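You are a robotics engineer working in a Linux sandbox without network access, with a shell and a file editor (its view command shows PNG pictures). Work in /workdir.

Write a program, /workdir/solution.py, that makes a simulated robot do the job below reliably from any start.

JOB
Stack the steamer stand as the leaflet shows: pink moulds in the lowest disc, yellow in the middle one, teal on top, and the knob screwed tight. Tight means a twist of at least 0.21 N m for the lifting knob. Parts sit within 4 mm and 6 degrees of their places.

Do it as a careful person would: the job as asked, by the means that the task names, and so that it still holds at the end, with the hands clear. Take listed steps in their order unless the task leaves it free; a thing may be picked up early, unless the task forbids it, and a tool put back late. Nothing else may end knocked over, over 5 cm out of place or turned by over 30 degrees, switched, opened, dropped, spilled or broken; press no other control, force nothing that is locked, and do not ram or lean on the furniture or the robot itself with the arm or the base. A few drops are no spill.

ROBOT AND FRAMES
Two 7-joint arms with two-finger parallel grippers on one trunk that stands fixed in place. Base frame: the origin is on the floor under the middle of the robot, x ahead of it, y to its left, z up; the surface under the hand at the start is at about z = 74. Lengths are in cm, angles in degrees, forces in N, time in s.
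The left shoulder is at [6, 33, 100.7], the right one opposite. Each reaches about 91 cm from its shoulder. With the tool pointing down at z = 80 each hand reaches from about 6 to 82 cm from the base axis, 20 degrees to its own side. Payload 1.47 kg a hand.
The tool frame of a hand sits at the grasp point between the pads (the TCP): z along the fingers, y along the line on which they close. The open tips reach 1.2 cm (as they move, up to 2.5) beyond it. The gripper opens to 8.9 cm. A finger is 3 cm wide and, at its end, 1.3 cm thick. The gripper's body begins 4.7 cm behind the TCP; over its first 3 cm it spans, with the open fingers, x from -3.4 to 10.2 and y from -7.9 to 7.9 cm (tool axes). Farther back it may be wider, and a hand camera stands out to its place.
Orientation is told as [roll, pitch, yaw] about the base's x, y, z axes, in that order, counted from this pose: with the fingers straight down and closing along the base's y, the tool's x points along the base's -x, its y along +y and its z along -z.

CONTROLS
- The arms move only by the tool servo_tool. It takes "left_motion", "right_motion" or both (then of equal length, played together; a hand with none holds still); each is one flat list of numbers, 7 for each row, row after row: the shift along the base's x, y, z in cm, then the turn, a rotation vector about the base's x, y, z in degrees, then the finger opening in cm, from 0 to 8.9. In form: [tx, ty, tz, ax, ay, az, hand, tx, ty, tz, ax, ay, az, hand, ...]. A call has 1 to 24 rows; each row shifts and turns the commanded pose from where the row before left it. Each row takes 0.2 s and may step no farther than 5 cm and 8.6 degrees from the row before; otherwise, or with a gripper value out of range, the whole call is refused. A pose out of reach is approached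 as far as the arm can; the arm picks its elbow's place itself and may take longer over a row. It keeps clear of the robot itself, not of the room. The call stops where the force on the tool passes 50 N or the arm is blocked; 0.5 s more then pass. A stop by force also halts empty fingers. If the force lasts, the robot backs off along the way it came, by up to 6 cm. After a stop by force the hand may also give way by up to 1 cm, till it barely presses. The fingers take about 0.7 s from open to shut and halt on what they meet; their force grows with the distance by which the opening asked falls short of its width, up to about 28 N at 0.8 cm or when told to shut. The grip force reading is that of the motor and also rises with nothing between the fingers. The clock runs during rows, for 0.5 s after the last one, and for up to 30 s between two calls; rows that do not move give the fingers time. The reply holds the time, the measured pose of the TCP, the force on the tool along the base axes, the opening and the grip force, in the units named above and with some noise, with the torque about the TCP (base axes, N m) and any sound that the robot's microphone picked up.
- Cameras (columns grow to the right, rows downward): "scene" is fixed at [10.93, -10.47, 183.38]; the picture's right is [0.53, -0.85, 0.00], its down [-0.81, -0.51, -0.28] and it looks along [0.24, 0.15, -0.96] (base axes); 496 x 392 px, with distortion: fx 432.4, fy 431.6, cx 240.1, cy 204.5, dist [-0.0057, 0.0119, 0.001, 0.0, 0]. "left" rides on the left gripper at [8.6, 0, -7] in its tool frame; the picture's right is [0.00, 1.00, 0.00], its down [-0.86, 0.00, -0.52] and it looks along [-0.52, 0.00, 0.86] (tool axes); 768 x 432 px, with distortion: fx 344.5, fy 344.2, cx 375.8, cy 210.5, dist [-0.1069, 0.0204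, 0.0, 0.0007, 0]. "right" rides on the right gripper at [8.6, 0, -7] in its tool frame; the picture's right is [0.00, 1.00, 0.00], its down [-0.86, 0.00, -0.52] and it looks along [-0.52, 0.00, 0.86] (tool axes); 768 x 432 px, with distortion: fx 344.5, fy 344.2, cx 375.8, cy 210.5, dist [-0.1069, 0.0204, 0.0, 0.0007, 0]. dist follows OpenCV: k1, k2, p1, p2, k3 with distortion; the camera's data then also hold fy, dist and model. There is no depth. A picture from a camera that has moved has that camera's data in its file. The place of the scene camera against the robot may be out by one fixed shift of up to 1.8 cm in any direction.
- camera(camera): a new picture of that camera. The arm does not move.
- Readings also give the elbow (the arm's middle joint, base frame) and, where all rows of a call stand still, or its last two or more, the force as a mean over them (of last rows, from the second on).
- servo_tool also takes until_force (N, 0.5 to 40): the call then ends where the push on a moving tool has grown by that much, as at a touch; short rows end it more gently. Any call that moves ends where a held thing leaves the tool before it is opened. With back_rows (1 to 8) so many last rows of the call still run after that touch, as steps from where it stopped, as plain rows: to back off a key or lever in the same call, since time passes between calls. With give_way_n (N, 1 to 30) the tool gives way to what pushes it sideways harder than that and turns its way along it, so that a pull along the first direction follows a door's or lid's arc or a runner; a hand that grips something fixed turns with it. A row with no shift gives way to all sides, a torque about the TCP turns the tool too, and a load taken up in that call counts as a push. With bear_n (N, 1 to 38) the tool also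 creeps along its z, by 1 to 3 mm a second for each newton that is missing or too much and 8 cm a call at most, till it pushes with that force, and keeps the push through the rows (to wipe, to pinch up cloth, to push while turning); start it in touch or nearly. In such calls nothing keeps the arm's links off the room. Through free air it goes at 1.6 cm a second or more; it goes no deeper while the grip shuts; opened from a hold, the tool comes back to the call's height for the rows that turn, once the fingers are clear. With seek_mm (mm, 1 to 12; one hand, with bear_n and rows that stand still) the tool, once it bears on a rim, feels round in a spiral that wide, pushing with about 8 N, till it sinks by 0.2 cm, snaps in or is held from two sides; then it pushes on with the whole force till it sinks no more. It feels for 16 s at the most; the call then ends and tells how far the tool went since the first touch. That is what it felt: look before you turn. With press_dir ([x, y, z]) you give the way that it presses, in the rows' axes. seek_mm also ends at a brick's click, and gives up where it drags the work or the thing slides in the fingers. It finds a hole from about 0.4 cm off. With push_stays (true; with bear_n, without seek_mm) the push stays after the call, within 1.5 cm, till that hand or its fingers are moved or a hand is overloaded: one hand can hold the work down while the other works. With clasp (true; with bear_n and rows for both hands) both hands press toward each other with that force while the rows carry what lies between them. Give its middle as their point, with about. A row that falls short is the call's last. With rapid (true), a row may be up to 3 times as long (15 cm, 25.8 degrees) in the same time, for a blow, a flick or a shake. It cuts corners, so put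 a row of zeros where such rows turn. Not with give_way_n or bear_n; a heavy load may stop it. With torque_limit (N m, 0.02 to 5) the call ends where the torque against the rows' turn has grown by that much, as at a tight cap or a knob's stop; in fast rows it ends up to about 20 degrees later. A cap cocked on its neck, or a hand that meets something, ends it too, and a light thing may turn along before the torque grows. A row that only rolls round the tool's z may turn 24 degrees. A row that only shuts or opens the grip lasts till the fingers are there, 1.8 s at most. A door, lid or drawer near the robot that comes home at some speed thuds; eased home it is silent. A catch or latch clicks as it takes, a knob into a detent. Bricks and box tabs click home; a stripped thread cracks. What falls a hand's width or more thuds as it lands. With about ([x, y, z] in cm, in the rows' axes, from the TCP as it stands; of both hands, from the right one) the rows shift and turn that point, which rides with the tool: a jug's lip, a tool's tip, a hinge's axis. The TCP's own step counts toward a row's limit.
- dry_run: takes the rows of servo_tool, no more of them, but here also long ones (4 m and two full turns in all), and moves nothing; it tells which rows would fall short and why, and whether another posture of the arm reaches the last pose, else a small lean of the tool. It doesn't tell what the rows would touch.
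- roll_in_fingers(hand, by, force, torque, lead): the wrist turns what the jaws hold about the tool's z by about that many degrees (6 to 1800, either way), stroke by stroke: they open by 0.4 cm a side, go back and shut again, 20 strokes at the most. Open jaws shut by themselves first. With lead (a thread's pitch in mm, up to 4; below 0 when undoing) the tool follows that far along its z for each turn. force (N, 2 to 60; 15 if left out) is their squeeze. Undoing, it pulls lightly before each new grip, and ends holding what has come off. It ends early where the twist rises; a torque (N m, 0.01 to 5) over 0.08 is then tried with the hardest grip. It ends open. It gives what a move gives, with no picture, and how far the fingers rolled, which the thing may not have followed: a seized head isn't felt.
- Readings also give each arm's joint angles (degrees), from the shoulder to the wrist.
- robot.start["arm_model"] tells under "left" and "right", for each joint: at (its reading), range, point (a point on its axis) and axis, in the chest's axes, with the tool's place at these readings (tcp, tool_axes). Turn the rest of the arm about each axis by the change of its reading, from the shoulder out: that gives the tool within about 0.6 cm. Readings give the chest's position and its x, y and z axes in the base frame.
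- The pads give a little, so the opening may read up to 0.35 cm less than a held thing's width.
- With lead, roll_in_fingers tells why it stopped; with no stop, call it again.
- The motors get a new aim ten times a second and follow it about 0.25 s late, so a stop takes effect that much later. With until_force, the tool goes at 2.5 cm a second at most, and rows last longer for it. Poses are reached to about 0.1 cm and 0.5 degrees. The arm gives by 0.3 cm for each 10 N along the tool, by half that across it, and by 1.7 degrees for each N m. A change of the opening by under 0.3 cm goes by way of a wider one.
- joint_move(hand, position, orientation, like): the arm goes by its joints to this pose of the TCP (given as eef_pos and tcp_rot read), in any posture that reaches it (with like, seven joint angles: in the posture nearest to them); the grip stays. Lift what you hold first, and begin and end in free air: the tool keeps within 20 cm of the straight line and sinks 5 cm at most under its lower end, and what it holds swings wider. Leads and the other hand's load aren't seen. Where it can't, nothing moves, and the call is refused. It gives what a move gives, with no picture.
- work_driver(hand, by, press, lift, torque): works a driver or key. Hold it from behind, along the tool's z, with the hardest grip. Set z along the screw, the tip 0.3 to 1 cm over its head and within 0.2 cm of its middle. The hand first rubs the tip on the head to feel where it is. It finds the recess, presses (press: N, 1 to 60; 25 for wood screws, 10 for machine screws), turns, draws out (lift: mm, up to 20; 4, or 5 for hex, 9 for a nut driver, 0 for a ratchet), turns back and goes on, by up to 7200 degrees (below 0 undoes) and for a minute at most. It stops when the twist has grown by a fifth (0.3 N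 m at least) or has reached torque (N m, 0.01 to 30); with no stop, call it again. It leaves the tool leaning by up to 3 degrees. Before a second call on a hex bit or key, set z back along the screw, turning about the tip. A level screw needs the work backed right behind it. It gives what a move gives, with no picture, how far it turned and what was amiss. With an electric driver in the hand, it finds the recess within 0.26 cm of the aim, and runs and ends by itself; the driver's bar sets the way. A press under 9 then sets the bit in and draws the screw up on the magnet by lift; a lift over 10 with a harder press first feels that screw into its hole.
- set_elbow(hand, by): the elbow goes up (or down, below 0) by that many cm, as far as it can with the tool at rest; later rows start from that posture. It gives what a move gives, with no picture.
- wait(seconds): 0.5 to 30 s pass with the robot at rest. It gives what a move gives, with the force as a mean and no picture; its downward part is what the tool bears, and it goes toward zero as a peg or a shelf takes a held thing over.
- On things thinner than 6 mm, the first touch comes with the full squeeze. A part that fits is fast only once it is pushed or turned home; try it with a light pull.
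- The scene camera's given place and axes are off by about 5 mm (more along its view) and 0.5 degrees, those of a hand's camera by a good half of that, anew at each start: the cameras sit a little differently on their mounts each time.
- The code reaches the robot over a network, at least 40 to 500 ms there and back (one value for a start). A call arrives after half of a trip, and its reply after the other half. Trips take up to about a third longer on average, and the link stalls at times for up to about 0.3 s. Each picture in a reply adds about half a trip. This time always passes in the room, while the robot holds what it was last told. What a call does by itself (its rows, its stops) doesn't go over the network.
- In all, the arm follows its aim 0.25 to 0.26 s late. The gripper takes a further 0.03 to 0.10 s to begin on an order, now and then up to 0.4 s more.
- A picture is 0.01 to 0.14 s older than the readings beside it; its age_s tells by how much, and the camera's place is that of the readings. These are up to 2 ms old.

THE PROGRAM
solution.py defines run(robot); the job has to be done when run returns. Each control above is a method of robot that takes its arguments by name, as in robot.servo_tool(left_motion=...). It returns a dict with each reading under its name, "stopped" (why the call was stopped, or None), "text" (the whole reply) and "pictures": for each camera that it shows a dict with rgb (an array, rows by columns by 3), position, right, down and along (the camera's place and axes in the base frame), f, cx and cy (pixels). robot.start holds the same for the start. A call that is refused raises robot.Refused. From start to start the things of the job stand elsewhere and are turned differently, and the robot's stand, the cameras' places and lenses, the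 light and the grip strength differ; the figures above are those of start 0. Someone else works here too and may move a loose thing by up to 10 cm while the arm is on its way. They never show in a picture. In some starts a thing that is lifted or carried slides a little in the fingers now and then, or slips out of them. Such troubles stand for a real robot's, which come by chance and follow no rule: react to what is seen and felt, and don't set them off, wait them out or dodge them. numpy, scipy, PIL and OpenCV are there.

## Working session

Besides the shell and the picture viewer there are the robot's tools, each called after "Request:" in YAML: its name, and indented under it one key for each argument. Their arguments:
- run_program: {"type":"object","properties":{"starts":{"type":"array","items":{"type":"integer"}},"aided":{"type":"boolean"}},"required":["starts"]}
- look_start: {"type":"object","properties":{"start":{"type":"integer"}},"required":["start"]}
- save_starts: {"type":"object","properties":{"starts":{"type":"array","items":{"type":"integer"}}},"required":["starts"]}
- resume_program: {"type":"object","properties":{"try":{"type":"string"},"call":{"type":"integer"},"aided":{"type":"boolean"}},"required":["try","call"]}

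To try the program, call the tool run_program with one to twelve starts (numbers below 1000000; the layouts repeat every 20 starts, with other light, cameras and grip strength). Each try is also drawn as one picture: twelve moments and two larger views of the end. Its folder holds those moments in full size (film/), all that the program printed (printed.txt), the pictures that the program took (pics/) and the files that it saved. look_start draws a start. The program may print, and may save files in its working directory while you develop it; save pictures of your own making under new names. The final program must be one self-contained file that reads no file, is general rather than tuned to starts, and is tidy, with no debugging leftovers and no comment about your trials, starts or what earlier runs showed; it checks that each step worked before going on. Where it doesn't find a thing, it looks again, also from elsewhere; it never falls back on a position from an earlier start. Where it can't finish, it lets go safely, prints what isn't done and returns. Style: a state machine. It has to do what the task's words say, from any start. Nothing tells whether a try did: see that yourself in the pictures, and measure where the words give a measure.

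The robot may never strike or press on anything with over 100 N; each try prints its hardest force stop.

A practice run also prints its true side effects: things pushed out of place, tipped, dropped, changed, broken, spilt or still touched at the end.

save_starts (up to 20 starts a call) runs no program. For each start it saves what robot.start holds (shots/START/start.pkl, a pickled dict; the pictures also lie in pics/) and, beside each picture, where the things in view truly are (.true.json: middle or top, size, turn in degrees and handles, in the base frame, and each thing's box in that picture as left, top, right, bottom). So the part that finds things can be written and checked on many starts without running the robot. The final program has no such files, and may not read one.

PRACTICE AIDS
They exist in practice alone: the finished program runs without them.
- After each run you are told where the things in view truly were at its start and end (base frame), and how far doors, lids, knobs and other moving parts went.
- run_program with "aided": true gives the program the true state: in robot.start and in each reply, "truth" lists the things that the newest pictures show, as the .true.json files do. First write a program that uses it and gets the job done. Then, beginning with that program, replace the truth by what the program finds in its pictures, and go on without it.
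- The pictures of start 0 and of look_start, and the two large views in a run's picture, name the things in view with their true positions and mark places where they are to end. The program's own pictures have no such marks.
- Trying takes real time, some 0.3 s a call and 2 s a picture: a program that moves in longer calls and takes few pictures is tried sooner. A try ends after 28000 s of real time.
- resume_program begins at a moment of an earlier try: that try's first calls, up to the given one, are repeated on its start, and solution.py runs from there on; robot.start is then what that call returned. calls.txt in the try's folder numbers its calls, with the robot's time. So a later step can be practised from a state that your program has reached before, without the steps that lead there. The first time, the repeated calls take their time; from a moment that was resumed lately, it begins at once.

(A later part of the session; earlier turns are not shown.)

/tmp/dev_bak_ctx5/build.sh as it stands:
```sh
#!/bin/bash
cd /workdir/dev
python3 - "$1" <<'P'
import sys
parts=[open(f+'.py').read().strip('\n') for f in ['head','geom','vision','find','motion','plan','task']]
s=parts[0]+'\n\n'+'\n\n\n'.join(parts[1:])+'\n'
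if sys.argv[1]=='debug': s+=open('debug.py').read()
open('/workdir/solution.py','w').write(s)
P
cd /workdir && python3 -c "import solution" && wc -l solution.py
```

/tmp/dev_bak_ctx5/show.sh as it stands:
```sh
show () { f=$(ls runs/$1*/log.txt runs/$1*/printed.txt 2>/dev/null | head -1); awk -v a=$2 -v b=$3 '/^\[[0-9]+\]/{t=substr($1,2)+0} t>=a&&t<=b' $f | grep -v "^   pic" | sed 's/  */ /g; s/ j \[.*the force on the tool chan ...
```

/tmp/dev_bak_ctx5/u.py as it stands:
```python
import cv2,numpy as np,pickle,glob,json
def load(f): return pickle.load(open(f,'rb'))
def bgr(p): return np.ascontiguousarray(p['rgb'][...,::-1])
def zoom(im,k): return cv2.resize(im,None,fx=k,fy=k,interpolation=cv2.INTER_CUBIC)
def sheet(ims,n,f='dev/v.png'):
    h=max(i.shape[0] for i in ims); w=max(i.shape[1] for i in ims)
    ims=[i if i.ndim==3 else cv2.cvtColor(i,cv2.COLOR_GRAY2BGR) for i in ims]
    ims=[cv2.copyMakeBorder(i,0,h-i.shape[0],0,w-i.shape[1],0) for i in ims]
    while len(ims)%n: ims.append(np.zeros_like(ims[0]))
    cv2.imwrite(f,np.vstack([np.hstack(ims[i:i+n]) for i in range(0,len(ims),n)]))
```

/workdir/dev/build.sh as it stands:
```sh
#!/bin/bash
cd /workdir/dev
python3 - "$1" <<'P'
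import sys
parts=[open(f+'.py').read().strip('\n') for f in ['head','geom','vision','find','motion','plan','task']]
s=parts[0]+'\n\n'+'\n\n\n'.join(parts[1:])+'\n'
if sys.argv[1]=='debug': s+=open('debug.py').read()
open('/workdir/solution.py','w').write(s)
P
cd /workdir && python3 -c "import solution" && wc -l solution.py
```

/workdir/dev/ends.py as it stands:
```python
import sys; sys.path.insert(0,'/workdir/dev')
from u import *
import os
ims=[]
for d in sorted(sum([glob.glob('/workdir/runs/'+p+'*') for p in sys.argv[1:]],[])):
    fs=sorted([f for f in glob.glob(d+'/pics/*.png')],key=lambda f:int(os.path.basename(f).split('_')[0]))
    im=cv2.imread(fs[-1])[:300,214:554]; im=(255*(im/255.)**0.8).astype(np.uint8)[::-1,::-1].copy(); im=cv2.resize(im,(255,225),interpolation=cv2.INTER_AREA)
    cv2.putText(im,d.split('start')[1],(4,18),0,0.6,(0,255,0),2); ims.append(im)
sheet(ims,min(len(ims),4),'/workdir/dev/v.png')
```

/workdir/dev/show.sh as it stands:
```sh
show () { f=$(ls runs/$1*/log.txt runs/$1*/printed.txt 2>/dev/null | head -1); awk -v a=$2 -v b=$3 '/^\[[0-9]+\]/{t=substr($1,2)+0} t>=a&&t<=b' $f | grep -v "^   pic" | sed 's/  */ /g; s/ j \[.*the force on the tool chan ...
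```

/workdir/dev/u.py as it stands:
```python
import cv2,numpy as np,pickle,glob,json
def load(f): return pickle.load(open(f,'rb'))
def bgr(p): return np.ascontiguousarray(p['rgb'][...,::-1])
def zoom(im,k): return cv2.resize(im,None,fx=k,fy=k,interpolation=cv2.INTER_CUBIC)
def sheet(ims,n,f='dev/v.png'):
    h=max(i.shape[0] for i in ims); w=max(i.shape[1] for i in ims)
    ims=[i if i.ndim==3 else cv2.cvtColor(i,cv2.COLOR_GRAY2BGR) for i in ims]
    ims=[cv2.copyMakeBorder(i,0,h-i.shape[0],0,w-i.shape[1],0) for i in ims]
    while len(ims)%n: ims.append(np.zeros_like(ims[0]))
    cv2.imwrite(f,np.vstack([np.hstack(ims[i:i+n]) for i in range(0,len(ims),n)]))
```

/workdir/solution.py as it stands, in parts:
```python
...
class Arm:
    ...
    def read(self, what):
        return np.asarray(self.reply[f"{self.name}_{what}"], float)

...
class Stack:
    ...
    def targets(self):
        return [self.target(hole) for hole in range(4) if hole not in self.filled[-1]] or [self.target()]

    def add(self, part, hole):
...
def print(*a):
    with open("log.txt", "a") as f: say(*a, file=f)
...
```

```bash
cd /workdir; source dev/show.sh; show 036_start144 535 575 170; show 036_start156 470 505 200 | grep -v glide
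```

```text
[542] CARRY
[546] AIM
 held q 0.77 [-0.29 -0.01 4.12] d [-0.03 -0.02 0.08] swing -0.0
 stack True [58.84 11.44] [ 9.21 53.72] q 0.73 sh 0.83 dz 0.07 tilt 0.5
[546] THREAD
 held q 0.77 [-0.3 -0.01 4.12] d [-0.01 -0. 0.01] swing -0.0
 stack True [58.83 11.45] [ 9.21 53.7 ] q 0.73 sh 0.83 dz 0.04 tilt 0.5
The sleeve part is not over the rod; lifting it and trying again.
 left [-0.14 -0.36 7.27 0.2 0.44 15.5 ] F [-0.4 -0.2 -0.3] j [ 50. 37. -16. 74. 14. 60. -13.] w -5
[548] CARRY
[551] AIM
 held q 0.69 [-0.32 -0.01 4.12] d [-0.02 -0. -0. ] swing 0.0
 stack True [58.86 11.43] [ 9.21 53.68] q 0.74 sh 0.78 dz 0.09 tilt 0.6
[551] THREAD
 held q 0.69 [-0.32 -0.01 4.12] d [-0. -0. 0.] swing -0.0
 stack True [58.86 11.42] [ 9.21 53.67] q 0.74 sh 0.78 dz 0.09 tilt 0.7
 glide True [-13, -22, 321] [3, -8, 252] [-3, 1, 214] [0, -6, 152] [2, -7, 108] [-4, 3, 53] [-2, -3, 0]
 left [-0.02 -0.03 3.6 0.1 0.04 0.2 ] F [ 1. -0.2 -0.5] j [ 60. 44. -27. 72. 15. 60. 34.] w 41
[564] FEEL_WAY
 held q 0.66 [-0.28 -0.03 4.09] d [ 0.04 -0.01 -0.04] swing 0.0
 glide True [-16, -28, 167] [-12, -23, 1]
 left [ 0.04 0.04 0.09 0.2 -0.26 -0.6 ] F [-2.2 -5.1 0.4] j [ 60. 46. -26. 74. 15. 56. 34.] w 41
[568] RELEASE
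[573] CHECK
Placed: sleeve.
 stack True [58.87 11.43] [ 9.21 53.71] q 0.76 sh 0.92 dz 0.07 tilt 0.4
 part sleeve [58.99 11.4 82.21] tilt 2.1 q 0.74 misturn -0.5 open 4.8 0.0
[573] PLAN
 errand right disc [ 62.11 -14.56 74.42] lean 10 cost 0.5 hole None [58.87 11.43 85.2 ] w -27 cpu 0.1
[573] APPROACH
[475] GRASP
 part yellow [51.42 45.18 74.36] tilt 0.0 q 0.84 misturn -2.5 open 5.25 26.8
[486] CARRY
 ! left [ 64.46 4.01 98.87 -0.5 0. 154.6 ] -> [ 65.44 1.03 98.9 -0.2 -0.2 155.1 ] F [ 0.6 -0.2 -1.4] o 5.25 j [175. -63. -96. 53. -65. 101. 24.] left hand out of reach, approached as far as the arm ca
 travel failed left [ 64.46 4.01 98.87 -0.5 0. 154.6 ] [ 65.44 1.03 93.9 -0.2 -0.2 155.1 ]
 elbow left [ 25.96 47.53 117.49] -> [ 12.36 35.69 129.71] [108. -12. -74. 114. -13. 70. 13.]
 unwind left [175. -63. -96. 53. -65. 101. 24.] -> [ 31. 9. -2. 101. 0. 71. 3.] [ 51.76 8.5 100.02 -0.2 -0.3 155. ] 6 s
[499] AIM
 held q 0.69 [-0. 0.02 4.06] d [-0.02 0.01 -0.04] swing 0.0
 stack True [60.83 3.11] [22.61 66.18] q 0.73 sh 0.48 dz 0.02 tilt 1.2
[499] SEAT
 held q 0.66 [-0.02 0.02 4.07] d [-0.02 0. 0.01] swing -0.0
 stack True [60.8 3.12] [22.61 66.14] q 0.61 sh 0.55 dz 0.04 tilt 0.1
 left [-0.04 -0.03 0.08 -0. 0. -0.34] F [ 0.7 0.8 -0.7] j [29. 49. -2. 66. 1. 65. 4.] w 4
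```

```bash
cd /workdir; dev/build.sh && cp solution.py dev/final_037.py; awk 'length>120' solution.py | wc -l; grep -nE "open\(|pickle|truth|debug|start[0-9]" solution.py; python3 - <<'E'
import ast,re
src=open('/workdir/solution.py').read(); t=ast.parse(src)
names=set()
for n in ast.walk(t):
    if isinstance(n,(ast.FunctionDef,ast.ClassDef)): names.add(n.name)
for n in t.body:
    if isinstance(n,ast.Assign):
        for x in ast.walk(n.targets[0]):
            if isinstance(x,ast.Name): names.add(x.id)
    if isinstance(n,(ast.Import,ast.ImportFrom)): names|={a.asname or a.name for a in n.names}
print('used once:',[n for n in sorted(names) if len(re.findall(r'\b'+n+r'\b',src))<2 and 'State.'+n.upper() not in src])
E
```

```text
1928 solution.py
0
used once: []
```

Request:
run_program:
  starts: [132,133,134,135,136,137,138,139,140,142,146,149]

```text
start 132: the program ran to its end; ended at 1084 s after 488 calls; force stops 0; side effects: none; picture: runs/037_start132/film.png
truly, at the start (base frame, cm): steamer stand middle [51.0, -5.7, 81.0], turned -87.0 degrees; pink cake mould middle [48.0, 44.9, 75.6], turned 82.0 degrees; pink cake mould middle [46.5, 26.5, 76.0], turned -90.0 degrees; pink cake mould middle [38.3, -43.1, 76.0], turned -90.0 degrees; pink cake mould middle [46.5, -25.9, 76.0], turned -90.0 degrees; spacer sleeve middle [44.8, 7.7, 75.5], turned -162.0 degrees; steamer disc middle [59.0, 23.7, 75.2], turned -90.0 degrees; yellow cake mould middle [38.3, 17.9, 76.0], turned -90.0 degrees; yellow cake mould middle [46.5, 35.1, 76.0], turned -90.0 degrees; yellow cake mould middle [37.0, -33.4, 76.0], turned 103.0 degrees; yellow cake mould middle [46.5, -43.1, 76.0], turned -90.0 degrees; spacer sleeve middle [65.1,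 -13.3, 75.5], turned -119.0 degrees; steamer disc middle [59.0, -31.7, 75.2], turned -90.0 degrees; teal cake mould middle [38.3, 26.5, 76.0], turned -90.0 degrees; teal cake mould middle [57.4, 8.5, 75.6], turned 54.0 degrees; teal cake mould middle [38.3, -25.9, 76.0], turned -90.0 degrees
truly, at the end (base frame, cm): steamer stand middle [51.0, -5.7, 81.0], turned -87.0 degrees; pink cake mould middle [54.8, -9.1, 76.7], turned -102.0 degrees; steamer disc middle [51.0, -5.7, 81.4], turned -133.0 degrees; yellow cake mould middle [51.2, -10.8, 81.3], turned -88.0 degrees; yellow cake mould middle [56.2, -5.4, 81.3], turned -88.0 degrees; steamer disc middle [51.0, -5.7, 86.0], turned -89.0 degrees; teal cake mould middle [47.4, -2.1, 85.9], turned -88.0 degrees; teal cake mould middle [54.7, -9.2, 85.9], turned 5.0 degrees; teal cake mould middle [54.5, -1.8, 85.9], turned -103.0 degrees; teal cake mould middle [47.6, -9.2, 85.9], turned -87.0 degrees; knob tray middle [51.0, -34.5, 74.6], turned -90.0 degrees; sleeve tray middle [51.0, 26.5, 74.6], turned -90.0 degrees
Placed: pink.
Placed: pink.
Placed: pink.
Placed: pink.
Placed: sleeve.
Placed: disc.
Placed: yellow.
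Placed: yellow.
The yellow part has slipped out; looking for it.
Placed: yellow.
Placed: yellow.
Placed: sleeve.
Placed: disc.
Placed: teal.
The teal part has slipped out; looking for it.
Placed: teal.
Placed: teal.
Placed: teal.
Done: the stand is stacked and the knob is tight.

start 133: the program ran to its end; ended at 1010 s after 482 calls; force stops 0; side effects: none; picture: runs/037_start133/film.png
truly, at the start (base frame, cm): steamer stand middle [42.1, 0.6, 81.0], turned 8.0 degrees; pink cake mould middle [33.3, 40.1, 76.0], turned -90.0 degrees; pink cake mould middle [41.5, 31.5, 76.0], turned -90.0 degrees; pink cake mould middle [33.3, -38.1, 76.0], turned -90.0 degrees; pink cake mould middle [41.5, -20.9, 76.0], turned -90.0 degrees; spacer sleeve middle [39.9, 50.3, 75.5], turned -141.0 degrees; steamer disc middle [54.0, 28.7, 75.2], turned -90.0 degrees; yellow cake mould middle [33.3, 22.9, 76.0], turned -90.0 degrees; yellow cake mould middle [41.5, 40.1, 76.0], turned -90.0 degrees; yellow cake mould middle [33.3, -29.5, 76.0], turned -90.0 degrees; yellow cake mould middle [41.5, -38.1, 76.0], turned -90.0 degrees; spacer sleeve middle [42.0, -12.6, 75.5], turned 24.0 degrees; steamer disc middle [54.0, -26.7, 75.2], turned -90.0 degrees; teal cake mould middle [33.3, 31.5, 76.0], turned -90.0 degrees; teal cake mould middle [41.5, 22.9, 76.0], turned -90.0 degrees; teal cake mould middle [33.3, -20.9, 76.0], turned -90.0 degrees
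truly, at the end (base frame, cm): steamer stand middle [42.0, 0.7, 81.0], turned 8.0 degrees; pink cake mould middle [39.1, -3.5, 76.7], turned -173.0 degrees; pink cake mould middle [45.1, 4.7, 76.7], turned -82.0 degrees; pink cake mould middle [38.0, 3.7, 76.7], turned -81.0 degrees; steamer disc middle [42.0, 0.7, 86.0], turned -82.0 degrees; yellow cake mould middle [47.1, 1.5, 81.3], turned -126.0 degrees; yellow cake mould middle [42.8, -4.4, 81.3], turned -97.0 degrees; yellow cake mould middle [37.0, -0.2, 81.3], turned -127.0 degrees; yellow cake mould middle [41.3, 5.7, 81.3], turned -82.0 degrees; steamer disc middle [42.0, 0.7, 81.4], turned -127.0 degrees; teal cake mould middle [38.0, 3.8, 85.9], turned -96.0 degrees; teal cake mould middle [46.2, -2.3, 85.9], turned -97.0 degrees; sleeve tray middle [46.0, 31.5, 74.6], turned -90.0 degrees; knob tray middle [46.0, -29.5, 74.6], turned -90.0 degrees
Placed: pink.
The pink part has slipped out; looking for it.
Placed: pink.
Placed: pink.
Placed: pink.
Placed: sleeve.
Placed: disc.
Placed: yellow.
Placed: yellow.
Placed: yellow.
Placed: yellow.
Placed: sleeve.
Placed: disc.
Placed: teal.
Placed: teal.
Placed: teal.
Placed: teal.
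Done: the stand is stacked and the knob is tight.

start 134: the program ran to its end; ended at 1202 s after 493 calls; force stops 0; side effects: none; picture: runs/037_start134/film.png
truly, at the start (base frame, cm): steamer stand middle [41.7, 3.8, 81.0], turned 109.0 degrees; pink cake mould middle [33.3, 45.1, 76.0], turned -90.0 degrees; pink cake mould middle [41.5, 36.5, 76.0], turned -90.0 degrees; pink cake mould middle [31.6, -32.7, 76.0], turned -144.0 degrees; pink cake mould middle [41.5, -15.9, 76.0], turned -90.0 degrees; spacer sleeve middle [40.2, 56.7, 75.5], turned -37.0 degrees; steamer disc middle [54.0, 33.7, 75.2], turned -90.0 degrees; yellow cake mould middle [33.3, 27.9, 76.0], turned -90.0 degrees; yellow cake mould middle [41.5, 45.1, 76.0], turned -90.0 degrees; yellow cake mould middle [33.3, -24.5, 76.0], turned -90.0 degrees; yellow cake mould middle [49.4, -40.5, 75.6], turned -106.0 degrees; spacer sleeve middle [35.0, -43.9, 75.5], turned -125.0 degrees; steamer disc middle [54.0, -21.7, 75.2], turned -90.0 degrees; teal cake mould middle [33.3, 36.5, 76.0], turned -90.0 degrees; teal cake mould middle [53.5, 18.6, 75.6], turned -3.0 degrees; teal cake mould middle [34.3, -16.9, 76.0], turned 179.0 degrees
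truly, at the end (base frame, cm): steamer stand middle [41.8, 3.8, 81.0], turned 109.0 degrees; pink cake mould middle [39.5, -1.0, 76.7], turned -161.0 degrees; pink cake mould middle [37.2, 6.0, 76.7], turned -79.0 degrees; pink cake mould middle [44.2, 8.3, 76.7], turned -71.0 degrees; steamer disc middle [41.8, 3.7, 86.0], turned -73.0 degrees; yellow cake mould middle [36.9, 2.1, 81.3], turned -147.0 degrees; yellow cake mould middle [43.4, -1.3, 81.3], turned -84.0 degrees; yellow cake mould middle [46.7, 5.4, 81.3], turned -116.0 degrees; yellow cake mould middle [40.1, 8.5, 81.3], turned -85.0 degrees; steamer disc middle [41.8, 3.7, 81.4], turned -117.0 degrees; teal cake mould middle [37.4, 6.0, 85.9], turned -89.0 degrees; teal cake mould middle [46.3, 1.3, 85.9], turned 0.0 degrees; teal cake mould middle [44.3, 8.3, 85.9], turned -133.0 degrees; teal cake mould middle [39.5, -0.8, 85.9], turned -88.0 degrees; sleeve tray middle [46.0, 36.5, 74.6], turned -90.0 degrees; knob tray middle [46.0, -24.5, 74.6], turned -90.0 degrees
Placed: pink.
Placed: pink.
Placed: pink.
Placed: pink.
Placed: sleeve.
The disc part has slipped out; looking for it.
Placed: disc.
Placed: yellow.
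Placed: yellow.
Placed: yellow.
Placed: yellow.
Placed: sleeve.
Placed: disc.
Placed: teal.
Placed: teal.
Placed: teal.
Placed: teal.
Done: the stand is stacked and the knob is tight.

start 135: the program ran to its end; ended at 1028 s after 504 calls; force stops 0; side effects: none; picture: runs/037_start135/film.png
truly, at the start (base frame, cm): steamer stand middle [44.6, -10.5, 81.0], turned -76.0 degrees; pink cake mould middle [41.0, 38.4, 75.6], turned -117.0 degrees; pink cake mould middle [46.5, 21.5, 76.0], turned -90.0 degrees; pink cake mould middle [35.8, -45.0, 76.0], turned 22.0 degrees; pink cake mould middle [45.9, -28.9, 76.0], turned -92.0 degrees; spacer sleeve middle [61.8, 33.1, 75.9], turned -146.0 degrees; steamer disc middle [59.0, 18.7, 75.2], turned -90.0 degrees; yellow cake mould middle [38.3, 12.9, 76.0], turned -90.0 degrees; yellow cake mould middle [46.5, 30.1, 76.0], turned -90.0 degrees; yellow cake mould middle [35.8, -36.3, 76.0], turned 82.0 degrees; yellow cake mould middle [51.0, -56.9, 75.6], turned 174.0 degrees; spacer sleeve middle [36.2, -59.3, 75.5], turned 18.0 degrees; steamer disc middle [58.2, -35.2, 75.2], turned -92.0 degrees; teal cake mould middle [38.3, 21.5, 76.0], turned -90.0 degrees; teal cake mould middle [52.7, 3.8, 75.6], turned -89.0 degrees; teal cake mould middle [36.9, -26.8, 76.0], turned -51.0 degrees
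truly, at the end (base frame, cm): steamer stand middle [44.5, -10.6, 81.0], turned -76.0 degrees; pink cake mould middle [41.8, -15.0, 76.7], turned -170.0 degrees; pink cake mould middle [40.1, -8.0, 76.7], turned 98.0 degrees; pink cake mould middle [49.0, -13.2, 76.7], turned -63.0 degrees; steamer disc middle [44.5, -10.6, 81.4], turned -32.0 degrees; yellow cake mould middle [39.6, -11.9, 81.3], turned -154.0 degrees; yellow cake mould middle [45.7, -15.6, 81.3], turned -96.0 degrees; yellow cake mould middle [43.5, -5.6, 81.3], turned 87.0 degrees; yellow cake mould middle [49.6, -9.5, 81.3], turned 173.0 degrees; steamer disc middle [44.6, -10.6, 86.0], turned -77.0 degrees; teal cake mould middle [40.3, -8.1, 85.9], turned -102.0 degrees; teal cake mould middle [41.9, -15.1, 85.9], turned -92.0 degrees; teal cake mould middle [48.9, -13.4, 85.9], turned -54.0 degrees; teal cake mould middle [47.4, -6.3, 85.9], turned -94.0 degrees; lifting knob middle [44.5, -10.6, 88.4], turned -152.0 degrees; knob tray middle [50.1, -37.7, 74.6], turned -92.0 degrees
Placed: pink.
Placed: pink.
Placed: pink.
The pink part has slipped out; looking for it.
Placed: pink.
Placed: sleeve.
The disc part did not go onto the rod; lifting it and trying again.
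Placed: disc.
Placed: yellow.
Placed: yellow.
Placed: yellow.
Placed: yellow.
Placed: sleeve.
Placed: disc.
Placed: teal.
Placed: teal.
Placed: teal.
Placed: teal.
Done: the stand is stacked and the knob is tight.

start 136: the program ran to its end; ended at 980 s after 479 calls; force stops 0; side effects: none; picture: runs/037_start136/film.png
truly, at the start (base frame, cm): steamer stand middle [60.8, 3.1, 81.0], turned 66.0 degrees; pink cake mould middle [55.5, 54.2, 75.6], turned 153.0 degrees; pink cake mould middle [51.5, 36.5, 76.0], turned -90.0 degrees; pink cake mould middle [43.3, -33.1, 76.0], turned -90.0 degrees; pink cake mould middle [51.5, -15.9, 76.0], turned -90.0 degrees; spacer sleeve middle [37.2, 45.3, 75.5], turned -160.0 degrees; steamer disc middle [64.0, 33.7, 75.2], turned -90.0 degrees; yellow cake mould middle [43.3, 27.9, 76.0], turned -90.0 degrees; yellow cake mould middle [51.5, 45.1, 76.0], turned -90.0 degrees; yellow cake mould middle [43.3, -24.5, 76.0], turned -90.0 degrees; yellow cake mould middle [56.0, -35.6, 76.0], turned 135.0 degrees; spacer sleeve middle [41.5, -2.3, 75.5], turned 154.0 degrees; steamer disc middle [64.0, -21.7, 75.2], turned -90.0 degrees; teal cake mould middle [43.3, 36.5, 76.0], turned -90.0 degrees; teal cake mould middle [52.9, 19.2, 75.6], turned 57.0 degrees; teal cake mould middle [41.9, -16.3, 76.0], turned 124.0 degrees
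truly, at the end (base frame, cm): steamer stand middle [61.0, 3.3, 81.0], turned 90.0 degrees; pink cake mould middle [57.4, -0.4, 76.7], turned 179.0 degrees; pink cake mould middle [64.7, -0.3, 76.7], turned -60.0 degrees; pink cake mould middle [57.3, 7.0, 76.7], turned -75.0 degrees; steamer disc middle [61.1, 3.3, 81.4], turned -135.0 degrees; yellow cake mould middle [61.1, 8.5, 81.3], turned -91.0 degrees; yellow cake mould middle [66.3, 3.3, 81.3], turned -91.0 degrees; yellow cake mould middle [56.0, 3.4, 81.3], turned -45.0 degrees; yellow cake mould middle [61.0, -1.7, 81.3], turned 134.0 degrees; steamer disc middle [61.1, 3.4, 86.0], turned -90.0 degrees; teal cake mould middle [57.6, 6.9, 85.9], turned -91.0 degrees; teal cake mould middle [64.8, -0.3, 85.9], turned -2.0 degrees; teal cake mould middle [64.8, 7.0, 85.9], turned 122.0 degrees; teal cake mould middle [57.6, -0.2, 85.9], turned -89.0 degrees; lifting knob middle [61.0, 3.3, 88.4], turned 64.0 degrees; sleeve tray middle [56.0, 36.5, 74.6], turned -90.0 degrees
Placed: pink.
Placed: pink.
Placed: pink.
Placed: pink.
Placed: sleeve.
Placed: disc.
Placed: yellow.
Placed: yellow.
Placed: yellow.
Placed: yellow.
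Placed: sleeve.
Placed: disc.
Placed: teal.
Placed: teal.
Placed: teal.
Placed: teal.
Done: the stand is stacked and the knob is tight.

start 137: the program ran to its end; ended at 1019 s after 488 calls; force stops 0; side effects: none; picture: runs/037_start137/film.png
truly, at the start (base frame, cm): steamer stand middle [54.4, -4.5, 81.0], turned 179.0 degrees; pink cake mould middle [36.5, 45.0, 75.6], turned 40.0 degrees; pink cake mould middle [46.5, 26.5, 76.0], turned -90.0 degrees; pink cake mould middle [34.1, -42.9, 76.0], turned -74.0 degrees; pink cake mould middle [44.3, -25.6, 76.0], turned -90.0 degrees; spacer sleeve middle [32.1, 26.5, 75.5], turned 138.0 degrees; steamer disc middle [59.0, 23.7, 75.2], turned -90.0 degrees; yellow cake mould middle [38.3, 17.9, 76.0], turned -90.0 degrees; yellow cake mould middle [46.5, 35.1, 76.0], turned -90.0 degrees; yellow cake mould middle [36.1, -34.2, 76.0], turned -90.0 degrees; yellow cake mould middle [44.3, -42.8, 76.0], turned -90.0 degrees; spacer sleeve middle [69.2, -53.4, 75.5], turned -96.0 degrees; steamer disc middle [56.8, -31.5, 75.2], turned -90.0 degrees; teal cake mould middle [38.3, 26.5, 76.0], turned -90.0 degrees; teal cake mould middle [46.5, 17.9, 76.0], turned -90.0 degrees; teal cake mould middle [37.1, -22.7, 76.0], turned -162.0 degrees
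truly, at the end (base frame, cm): steamer stand middle [54.4, -4.5, 81.0], turned 179.0 degrees; pink cake mould middle [50.8, -8.1, 76.7], turned -21.0 degrees; pink cake mould middle [58.2, -0.9, 76.7], turned -91.0 degrees; pink cake mould middle [50.8, -0.7, 76.7], turned 15.0 degrees; steamer disc middle [54.4, -4.5, 86.0], turned -92.0 degrees; yellow cake mould middle [49.5, -4.5, 81.3], turned -46.0 degrees; yellow cake mould middle [54.4, -9.6, 81.3], turned -90.0 degrees; yellow cake mould middle [59.6, -4.5, 81.3], turned -90.0 degrees; yellow cake mould middle [54.6, 0.6, 81.3], turned -75.0 degrees; steamer disc middle [54.5, -4.5, 81.4], turned -46.0 degrees; teal cake mould middle [51.0, -0.9, 85.9], turned -91.0 degrees; teal cake mould middle [58.0, -8.3, 85.9], turned -92.0 degrees; teal cake mould middle [58.2, -1.0, 85.9], turned -163.0 degrees; knob tray middle [48.8, -34.2, 74.6], turned -90.0 degrees; sleeve tray middle [51.0, 26.5, 74.6], turned -90.0 degrees
Placed: pink.
Placed: pink.
Placed: pink.
Placed: pink.
Placed: sleeve.
Placed: disc.
Placed: yellow.
Placed: yellow.
Placed: yellow.
Placed: yellow.
Placed: sleeve.
Placed: disc.
Placed: teal.
Placed: teal.
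Placed: teal.
Placed: teal.
Done: the stand is stacked and the knob is tight.

start 138: the program ran to its end; ended at 1013 s after 480 calls; force stops 0; side effects: none; picture: runs/037_start138/film.png
truly, at the start (base frame, cm): steamer stand middle [49.0, 11.7, 81.0], turned 144.0 degrees; pink cake mould middle [55.3, 59.4, 75.6], turned -44.0 degrees; pink cake mould middle [51.5, 41.5, 76.0], turned -90.0 degrees; pink cake mould middle [42.1, -27.0, 76.0], turned -88.0 degrees; pink cake mould middle [49.8, -9.6, 76.0], turned -88.0 degrees; spacer sleeve middle [63.2, 50.6, 75.9], turned -170.0 degrees; steamer disc middle [64.0, 38.7, 75.2], turned -90.0 degrees; yellow cake mould middle [43.3, 32.9, 76.0], turned -90.0 degrees; yellow cake mould middle [51.5, 50.1, 76.0], turned -90.0 degrees; yellow cake mould middle [41.9, -18.4, 76.0], turned -88.0 degrees; yellow cake mould middle [50.6, -28.9, 76.0], turned 1.0 degrees; spacer sleeve middle [44.9, -37.7, 75.5], turned 10.0 degrees; steamer disc middle [62.5, -15.0, 75.2], turned -88.0 degrees; teal cake mould middle [41.9, 41.4, 76.0], turned -179.0 degrees; teal cake mould middle [51.5, 32.9, 76.0], turned -90.0 degrees; teal cake mould middle [41.6, -9.8, 76.0], turned -88.0 degrees
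truly, at the end (base frame, cm): steamer stand middle [49.0, 11.7, 81.0], turned 144.0 degrees; pink cake mould middle [49.8, 6.6, 76.7], turned -125.0 degrees; steamer disc middle [49.0, 11.7, 81.4], turned -81.0 degrees; yellow cake mould middle [53.1, 8.6, 81.3], turned -96.0 degrees; yellow cake mould middle [52.1, 15.7, 81.3], turned -96.0 degrees; yellow cake mould middle [46.0, 7.6, 81.3], turned -80.0 degrees; yellow cake mould middle [44.9, 14.8, 81.3], turned 34.0 degrees; steamer disc middle [49.0, 11.7, 86.0], turned -126.0 degrees; teal cake mould middle [48.2, 16.6, 85.9], turned 175.0 degrees; teal cake mould middle [54.1, 12.4, 85.9], turned -95.0 degrees; teal cake mould middle [49.9, 6.6, 85.9], turned -109.0 degrees; teal cake mould middle [44.1, 10.8, 85.9], turned -95.0 degrees; lifting knob middle [49.0, 11.7, 88.4], turned -48.0 degrees; sleeve tray middle [56.0, 41.5, 74.6], turned -90.0 degrees; knob tray middle [54.6, -18.1, 74.6], turned -88.0 degrees
Placed: pink.
Placed: pink.
Placed: pink.
Placed: pink.
Placed: sleeve.
Placed: disc.
Placed: yellow.
Placed: yellow.
No good grip on the yellow part; trying again.
Placed: yellow.
The yellow part is not as it was seen; looking for it again.
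Placed: yellow.
Placed: sleeve.
Placed: disc.
Placed: teal.
Placed: teal.
Placed: teal.
Placed: teal.
Done: the stand is stacked and the knob is tight.

start 139: the program ran to its end; ended at 1071 s after 485 calls; force stops 0; side effects: none; picture: runs/037_start139/film.png
truly, at the start (base frame, cm): steamer stand middle [56.8, -9.5, 81.0], turned 97.0 degrees; pink cake mould middle [40.5, 38.3, 75.6], turned -159.0 degrees; pink cake mould middle [51.5, 21.5, 76.0], turned -90.0 degrees; pink cake mould middle [43.3, -48.1, 76.0], turned -90.0 degrees; pink cake mould middle [51.5, -30.9, 76.0], turned -90.0 degrees; spacer sleeve middle [54.7, 40.4, 75.5], turned 50.0 degrees; steamer disc middle [64.0, 18.7, 75.2], turned -90.0 degrees; yellow cake mould middle [43.3, 12.9, 76.0], turned -90.0 degrees; yellow cake mould middle [51.5, 30.1, 76.0], turned -90.0 degrees; yellow cake mould middle [43.3, -39.5, 76.0], turned -90.0 degrees; yellow cake mould middle [51.5, -48.1, 76.0], turned -90.0 degrees; spacer sleeve middle [55.4, -59.7, 75.5], turned -159.0 degrees; steamer disc middle [64.0, -36.7, 75.2], turned -90.0 degrees; teal cake mould middle [43.3, 21.5, 76.0], turned -90.0 degrees; teal cake mould middle [54.0, 5.3, 75.6], turned -115.0 degrees; teal cake mould middle [41.4, -28.2, 76.0], turned 60.0 degrees
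truly, at the end (base frame, cm): steamer stand middle [56.6, -9.4, 81.0], turned 97.0 degrees; pink cake mould middle [53.5, -13.6, 76.7], turned 162.0 degrees; pink cake mould middle [59.8, -5.3, 76.7], turned -83.0 degrees; pink cake mould middle [52.5, -6.3, 76.7], turned -53.0 degrees; steamer disc middle [56.6, -9.4, 86.0], turned -84.0 degrees; yellow cake mould middle [56.1, -4.4, 81.3], turned -83.0 degrees; yellow cake mould middle [51.5, -10.0, 81.3], turned -83.0 degrees; yellow cake mould middle [61.7, -8.7, 81.3], turned -83.0 degrees; yellow cake mould middle [57.2, -14.5, 81.3], turned -83.0 degrees; steamer disc middle [56.6, -9.4, 81.4], turned -128.0 degrees; teal cake mould middle [52.7, -6.3, 85.9], turned -83.0 degrees; teal cake mould middle [60.6, -12.5, 85.9], turned -81.0 degrees; teal cake mould middle [59.8, -5.3, 85.9], turned 66.0 degrees; teal cake mould middle [53.4, -13.3, 85.9], turned -84.0 degrees; lifting knob middle [56.6, -9.4, 88.4], turned -117.0 degrees; knob tray middle [56.0, -39.5, 74.6], turned -90.0 degrees
Placed: pink.
Placed: pink.
Placed: pink.
Placed: pink.
Placed: sleeve.
Placed: disc.
Placed: yellow.
Placed: yellow.
Placed: yellow.
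Placed: yellow.
Placed: sleeve.
Placed: disc.
Placed: teal.
Placed: teal.
The teal part has slipped out; looking for it.
The teal part is not over its hole; lifting it and trying again.
Placed: teal.
Placed: teal.
Done: the stand is stacked and the knob is tight.

start 140: the program ran to its end; ended at 974 s after 472 calls; force stops 0; side effects: none; picture: runs/037_start140/film.png
truly, at the start (base frame, cm): steamer stand middle [41.5, 1.6, 81.0], turned -172.0 degrees; pink cake mould middle [32.6, 42.6, 76.0], turned -89.0 degrees; pink cake mould middle [40.9, 34.2, 76.0], turned -89.0 degrees; pink cake mould middle [33.3, -38.1, 76.0], turned -90.0 degrees; pink cake mould middle [41.5, -20.9, 76.0], turned -90.0 degrees; spacer sleeve middle [55.7, 5.7, 75.5], turned 166.0 degrees; steamer disc middle [53.5, 31.6, 75.2], turned -89.0 degrees; yellow cake mould middle [32.9, 25.4, 76.0], turned -89.0 degrees; yellow cake mould middle [40.8, 42.8, 76.0], turned -89.0 degrees; yellow cake mould middle [33.3, -29.5, 76.0], turned -90.0 degrees; yellow cake mould middle [41.5, -38.1, 76.0], turned -90.0 degrees; spacer sleeve middle [34.6, -48.8, 75.5], turned -134.0 degrees; steamer disc middle [54.0, -26.7, 75.2], turned -90.0 degrees; teal cake mould middle [32.2, 33.3, 76.0], turned -162.0 degrees; teal cake mould middle [39.8, 22.5, 76.0], turned 89.0 degrees; teal cake mould middle [33.0, -22.3, 76.0], turned -19.0 degrees
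truly, at the end (base frame, cm): steamer stand middle [41.5, 1.6, 81.0], turned -171.0 degrees; pink cake mould middle [45.7, -1.5, 76.7], turned -82.0 degrees; steamer disc middle [41.5, 1.6, 86.0], turned -80.0 degrees; yellow cake mould middle [42.3, -3.6, 81.3], turned -107.0 degrees; yellow cake mould middle [36.5, 0.9, 81.3], turned -81.0 degrees; yellow cake mould middle [46.5, 2.3, 81.3], turned -37.0 degrees; yellow cake mould middle [40.7, 6.5, 81.3], turned -82.0 degrees; steamer disc middle [41.5, 1.5, 81.4], turned -127.0 degrees; teal cake mould middle [37.4, 4.4, 85.9], turned -169.0 degrees; teal cake mould middle [45.8, -1.3, 85.9], turned 113.0 degrees; teal cake mould middle [44.5, 5.7, 85.9], turned -23.0 degrees; teal cake mould middle [38.6, -2.5, 85.9], turned -95.0 degrees; lifting knob middle [41.5, 1.6, 88.4], turned 84.0 degrees; sleeve tray middle [45.4, 34.3, 74.6], turned -89.0 degrees; knob tray middle [46.0, -29.5, 74.6], turned -90.0 degrees
Placed: pink.
Placed: pink.
Placed: pink.
Placed: pink.
Placed: sleeve.
Placed: disc.
Placed: yellow.
Placed: yellow.
Placed: yellow.
Placed: yellow.
Placed: sleeve.
Placed: disc.
No good grip on the teal part; trying again.
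Placed: teal.
Placed: teal.
Placed: teal.
Placed: teal.
Done: the stand is stacked and the knob is tight.

start 142: the program ran to its end; ended at 1044 s after 481 calls; force stops 0; side effects: none; picture: runs/037_start142/film.png
truly, at the start (base frame, cm): steamer stand middle [49.9, 2.4, 81.0], turned 33.0 degrees; pink cake mould middle [46.5, 54.7, 75.6], turned 45.0 degrees; pink cake mould middle [49.9, 35.3, 76.0], turned -87.0 degrees; pink cake mould middle [42.5, -35.3, 76.0], turned -91.0 degrees; pink cake mould middle [50.8, -18.2, 76.0], turned -91.0 degrees; spacer sleeve middle [64.9, 55.2, 75.5], turned 66.0 degrees; steamer disc middle [62.6, 33.2, 75.2], turned -87.0 degrees; yellow cake mould middle [42.2, 26.3, 76.0], turned -87.0 degrees; yellow cake mould middle [49.5, 43.9, 76.0], turned -87.0 degrees; yellow cake mould middle [42.6, -26.7, 76.0], turned -91.0 degrees; yellow cake mould middle [50.7, -35.4, 76.0], turned -91.0 degrees; spacer sleeve middle [81.6, -30.9, 75.5], turned -170.0 degrees; steamer disc middle [63.3, -24.2, 75.2], turned -91.0 degrees; teal cake mould middle [40.4, 34.7, 76.0], turned 122.0 degrees; teal cake mould middle [50.4, 26.7, 76.0], turned -87.0 degrees; teal cake mould middle [42.6, -18.1, 76.0], turned -91.0 degrees
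truly, at the end (base frame, cm): steamer stand middle [49.9, 2.5, 81.0], turned 33.0 degrees; pink cake mould middle [48.7, -2.6, 76.7], turned -99.0 degrees; pink cake mould middle [44.8, 3.5, 76.7], turned -74.0 degrees; steamer disc middle [49.9, 2.4, 81.4], turned -102.0 degrees; yellow cake mould middle [52.6, -1.9, 81.3], turned -114.0 degrees; yellow cake mould middle [45.5, -0.3, 81.3], turned -162.0 degrees; yellow cake mould middle [54.2, 5.2, 81.3], turned -103.0 degrees; yellow cake mould middle [47.1, 6.8, 81.3], turned -58.0 degrees; steamer disc middle [49.9, 2.5, 86.0], turned -58.0 degrees; teal cake mould middle [44.9, 3.6, 85.9], turned 123.0 degrees; teal cake mould middle [54.9, 1.3, 85.9], turned -87.0 degrees; teal cake mould middle [51.1, 7.4, 85.9], turned -88.0 degrees; teal cake mould middle [48.8, -2.4, 85.9], turned -88.0 degrees; lifting knob middle [49.9, 2.5, 88.4], turned 160.0 degrees; sleeve tray middle [54.4, 35.6, 74.6], turned -87.0 degrees; knob tray middle [55.3, -26.9, 74.6], turned -91.0 degrees
Placed: pink.
Placed: pink.
Placed: pink.
The pink part is not as it was seen; looking for it again.
Placed: pink.
Placed: sleeve.
Placed: disc.
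Placed: yellow.
Placed: yellow.
Placed: yellow.
Placed: yellow.
Placed: sleeve.
Placed: disc.
Placed: teal.
Placed: teal.
Placed: teal.
Placed: teal.
Done: the stand is stacked and the knob is tight.

start 146: the program ran to its end; ended at 952 s after 478 calls; force stops 0; side effects: none; picture: runs/037_start146/film.png
truly, at the start (base frame, cm): steamer stand middle [53.0, -2.2, 81.0], turned -115.0 degrees; pink cake mould middle [45.7, 35.0, 76.0], turned -124.0 degrees; pink cake mould middle [55.9, 25.6, 76.0], turned -88.0 degrees; pink cake mould middle [45.9, -39.9, 76.0], turned -164.0 degrees; pink cake mould middle [55.7, -23.3, 76.0], turned -89.0 degrees; spacer sleeve middle [71.8, 46.2, 75.5], turned -127.0 degrees; steamer disc middle [68.5, 24.9, 75.2], turned 2.0 degrees; yellow cake mould middle [47.9, 16.8, 76.0], turned -88.0 degrees; yellow cake mould middle [55.6, 34.2, 76.0], turned -88.0 degrees; yellow cake mould middle [46.2, -31.4, 76.0], turned -15.0 degrees; yellow cake mould middle [57.4, -43.6, 76.0], turned 17.0 degrees; spacer sleeve middle [89.2, -30.7, 75.5], turned 96.0 degrees; steamer disc middle [68.4, -28.9, 75.2], turned -89.0 degrees; teal cake mould middle [47.7, 25.4, 76.0], turned -88.0 degrees; teal cake mould middle [56.1, 17.0, 76.0], turned -88.0 degrees; teal cake mould middle [47.5, -23.5, 76.0], turned -89.0 degrees
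truly, at the end (base frame, cm): steamer stand middle [53.0, -2.2, 81.0], turned -115.0 degrees; pink cake mould middle [51.2, 2.6, 76.7], turned -145.0 degrees; pink cake mould middle [54.8, -7.1, 76.7], turned -129.0 degrees; steamer disc middle [53.0, -2.3, 81.4], turned 19.0 degrees; yellow cake mould middle [57.6, -4.6, 81.3], turned -70.0 degrees; yellow cake mould middle [50.7, -6.9, 81.3], turned -113.0 degrees; yellow cake mould middle [55.4, 2.3, 81.3], turned 5.0 degrees; yellow cake mould middle [48.4, 0.0, 81.3], turned 80.0 degrees; steamer disc middle [53.0, -2.3, 86.0], turned -115.0 degrees; teal cake mould middle [51.3, 2.4, 85.9], turned -86.0 degrees; teal cake mould middle [54.7, -7.2, 85.9], turned -128.0 degrees; teal cake mould middle [48.3, -4.1, 85.9], turned -85.0 degrees; teal cake mould middle [57.8, -0.6, 85.9], turned 26.0 degrees; lifting knob middle [53.0, -2.2, 88.4], turned 96.0 degrees; knob tray middle [60.4, -31.8, 74.6], turned -89.0 degrees; sleeve tray middle [60.4, 25.8, 74.6], turned -88.0 degrees
Placed: pink.
Placed: pink.
Placed: pink.
Placed: pink.
Placed: sleeve.
Placed: disc.
Placed: yellow.
Placed: yellow.
Placed: yellow.
Placed: yellow.
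Placed: sleeve.
Placed: disc.
Placed: teal.
Placed: teal.
Placed: teal.
Placed: teal.
Done: the stand is stacked and the knob is tight.

start 149: the program ran to its end; ended at 927 s after 482 calls; force stops 0; side effects: none; picture: runs/037_start149/film.png
truly, at the start (base frame, cm): steamer stand middle [57.8, 9.0, 81.0], turned -63.0 degrees; pink cake mould middle [47.3, 60.0, 75.6], turned -29.0 degrees; pink cake mould middle [56.5, 41.5, 76.0], turned -90.0 degrees; pink cake mould middle [48.3, -28.1, 76.0], turned -90.0 degrees; pink cake mould middle [56.5, -10.9, 76.0], turned -90.0 degrees; spacer sleeve middle [73.9, 16.9, 75.5], turned 147.0 degrees; steamer disc middle [69.0, 38.7, 75.2], turned -90.0 degrees; yellow cake mould middle [50.1, 32.3, 76.0], turned 5.0 degrees; yellow cake mould middle [56.5, 50.1, 76.0], turned -90.0 degrees; yellow cake mould middle [48.3, -19.5, 76.0], turned -90.0 degrees; yellow cake mould middle [55.5, -27.5, 76.0], turned 80.0 degrees; spacer sleeve middle [69.9, -38.4, 75.5], turned -32.0 degrees; steamer disc middle [69.0, -16.7, 75.2], turned -90.0 degrees; teal cake mould middle [48.3, 41.5, 76.0], turned -90.0 degrees; teal cake mould middle [60.5, 25.4, 75.6], turned -104.0 degrees; teal cake mould middle [48.3, -10.9, 76.0], turned -90.0 degrees
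truly, at the end (base frame, cm): steamer stand middle [57.8, 8.9, 81.0], turned -63.0 degrees; pink cake mould middle [62.5, 7.4, 76.7], turned -64.0 degrees; steamer disc middle [57.8, 8.9, 81.4], turned -108.0 degrees; yellow cake mould middle [62.2, 11.2, 81.3], turned -93.0 degrees; yellow cake mould middle [60.1, 4.3, 81.3], turned 93.0 degrees; steamer disc middle [57.8, 9.0, 86.0], turned -63.0 degrees; teal cake mould middle [52.8, 10.6, 85.9], turned -93.0 degrees; teal cake mould middle [62.5, 7.4, 85.9], turned 163.0 degrees; teal cake mould middle [59.4, 13.9, 85.9], turned -93.0 degrees; teal cake mould middle [56.3, 4.3, 85.9], turned -94.0 degrees; lifting knob middle [57.8, 8.9, 88.4], turned -80.0 degrees; sleeve tray middle [61.0, 41.5, 74.6], turned -90.0 degrees; knob tray middle [61.0, -19.5, 74.6], turned -90.0 degrees
Placed: pink.
Placed: pink.
Placed: pink.
Placed: pink.
Placed: sleeve.
Placed: disc.
Placed: yellow.
Placed: yellow.
Placed: yellow.
Placed: yellow.
The sleeve part is not over the rod; lifting it and trying again.
Placed: sleeve.
Placed: disc.
Placed: teal.
Placed: teal.
Placed: teal.
Placed: teal.
Done: the stand is stacked and the knob is tight.
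```

```bash
cd /workdir; python3 dev/ends.py 037
```

```text
(no output)
```

View /workdir/dev/v.png

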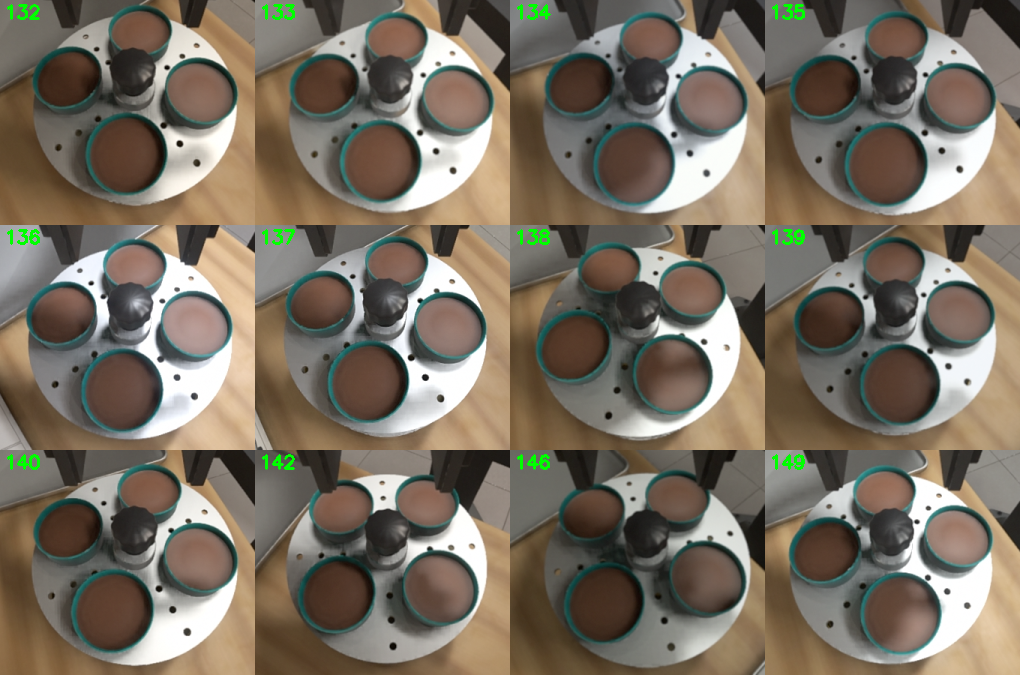

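```bash
cd /workdir && cmp solution.py dev/final_037.py && echo same && python3 -m py_compile solution.py && echo compiles && wc -l solution.py && grep -nE "open\(|truth|pickle|imwrite|\.save\(" solution.py | head; ls -dt */ | head; ls -dt tries/* runs/* 2>/dev/null | head -15
```

```text
same
compiles
1928 solution.py
__pycache__/
runs/
dev/
shots/
pics/
start0/
runs/037_start134
runs/037_start135
runs/037_start132
runs/037_start139
runs/037_start137
runs/037_start140
runs/037_start136
runs/037_start133
runs/037_start142
runs/037_start138
runs/037_start146
runs/037_start149
runs/036_start141
runs/036_start144
runs/036_start153
```

View /workdir/dev/v.png

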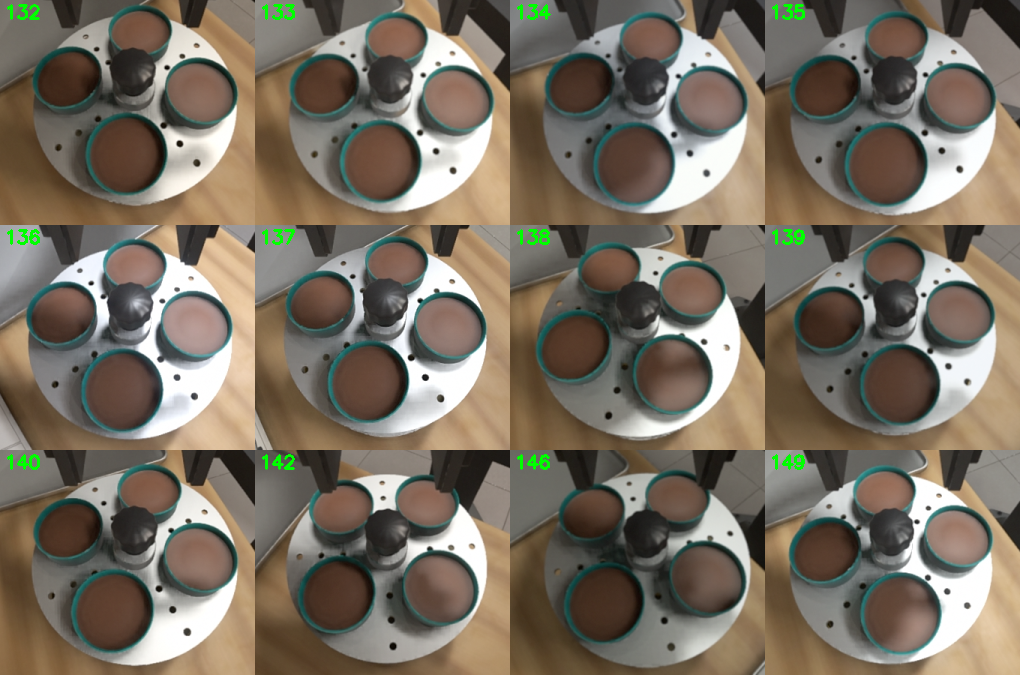

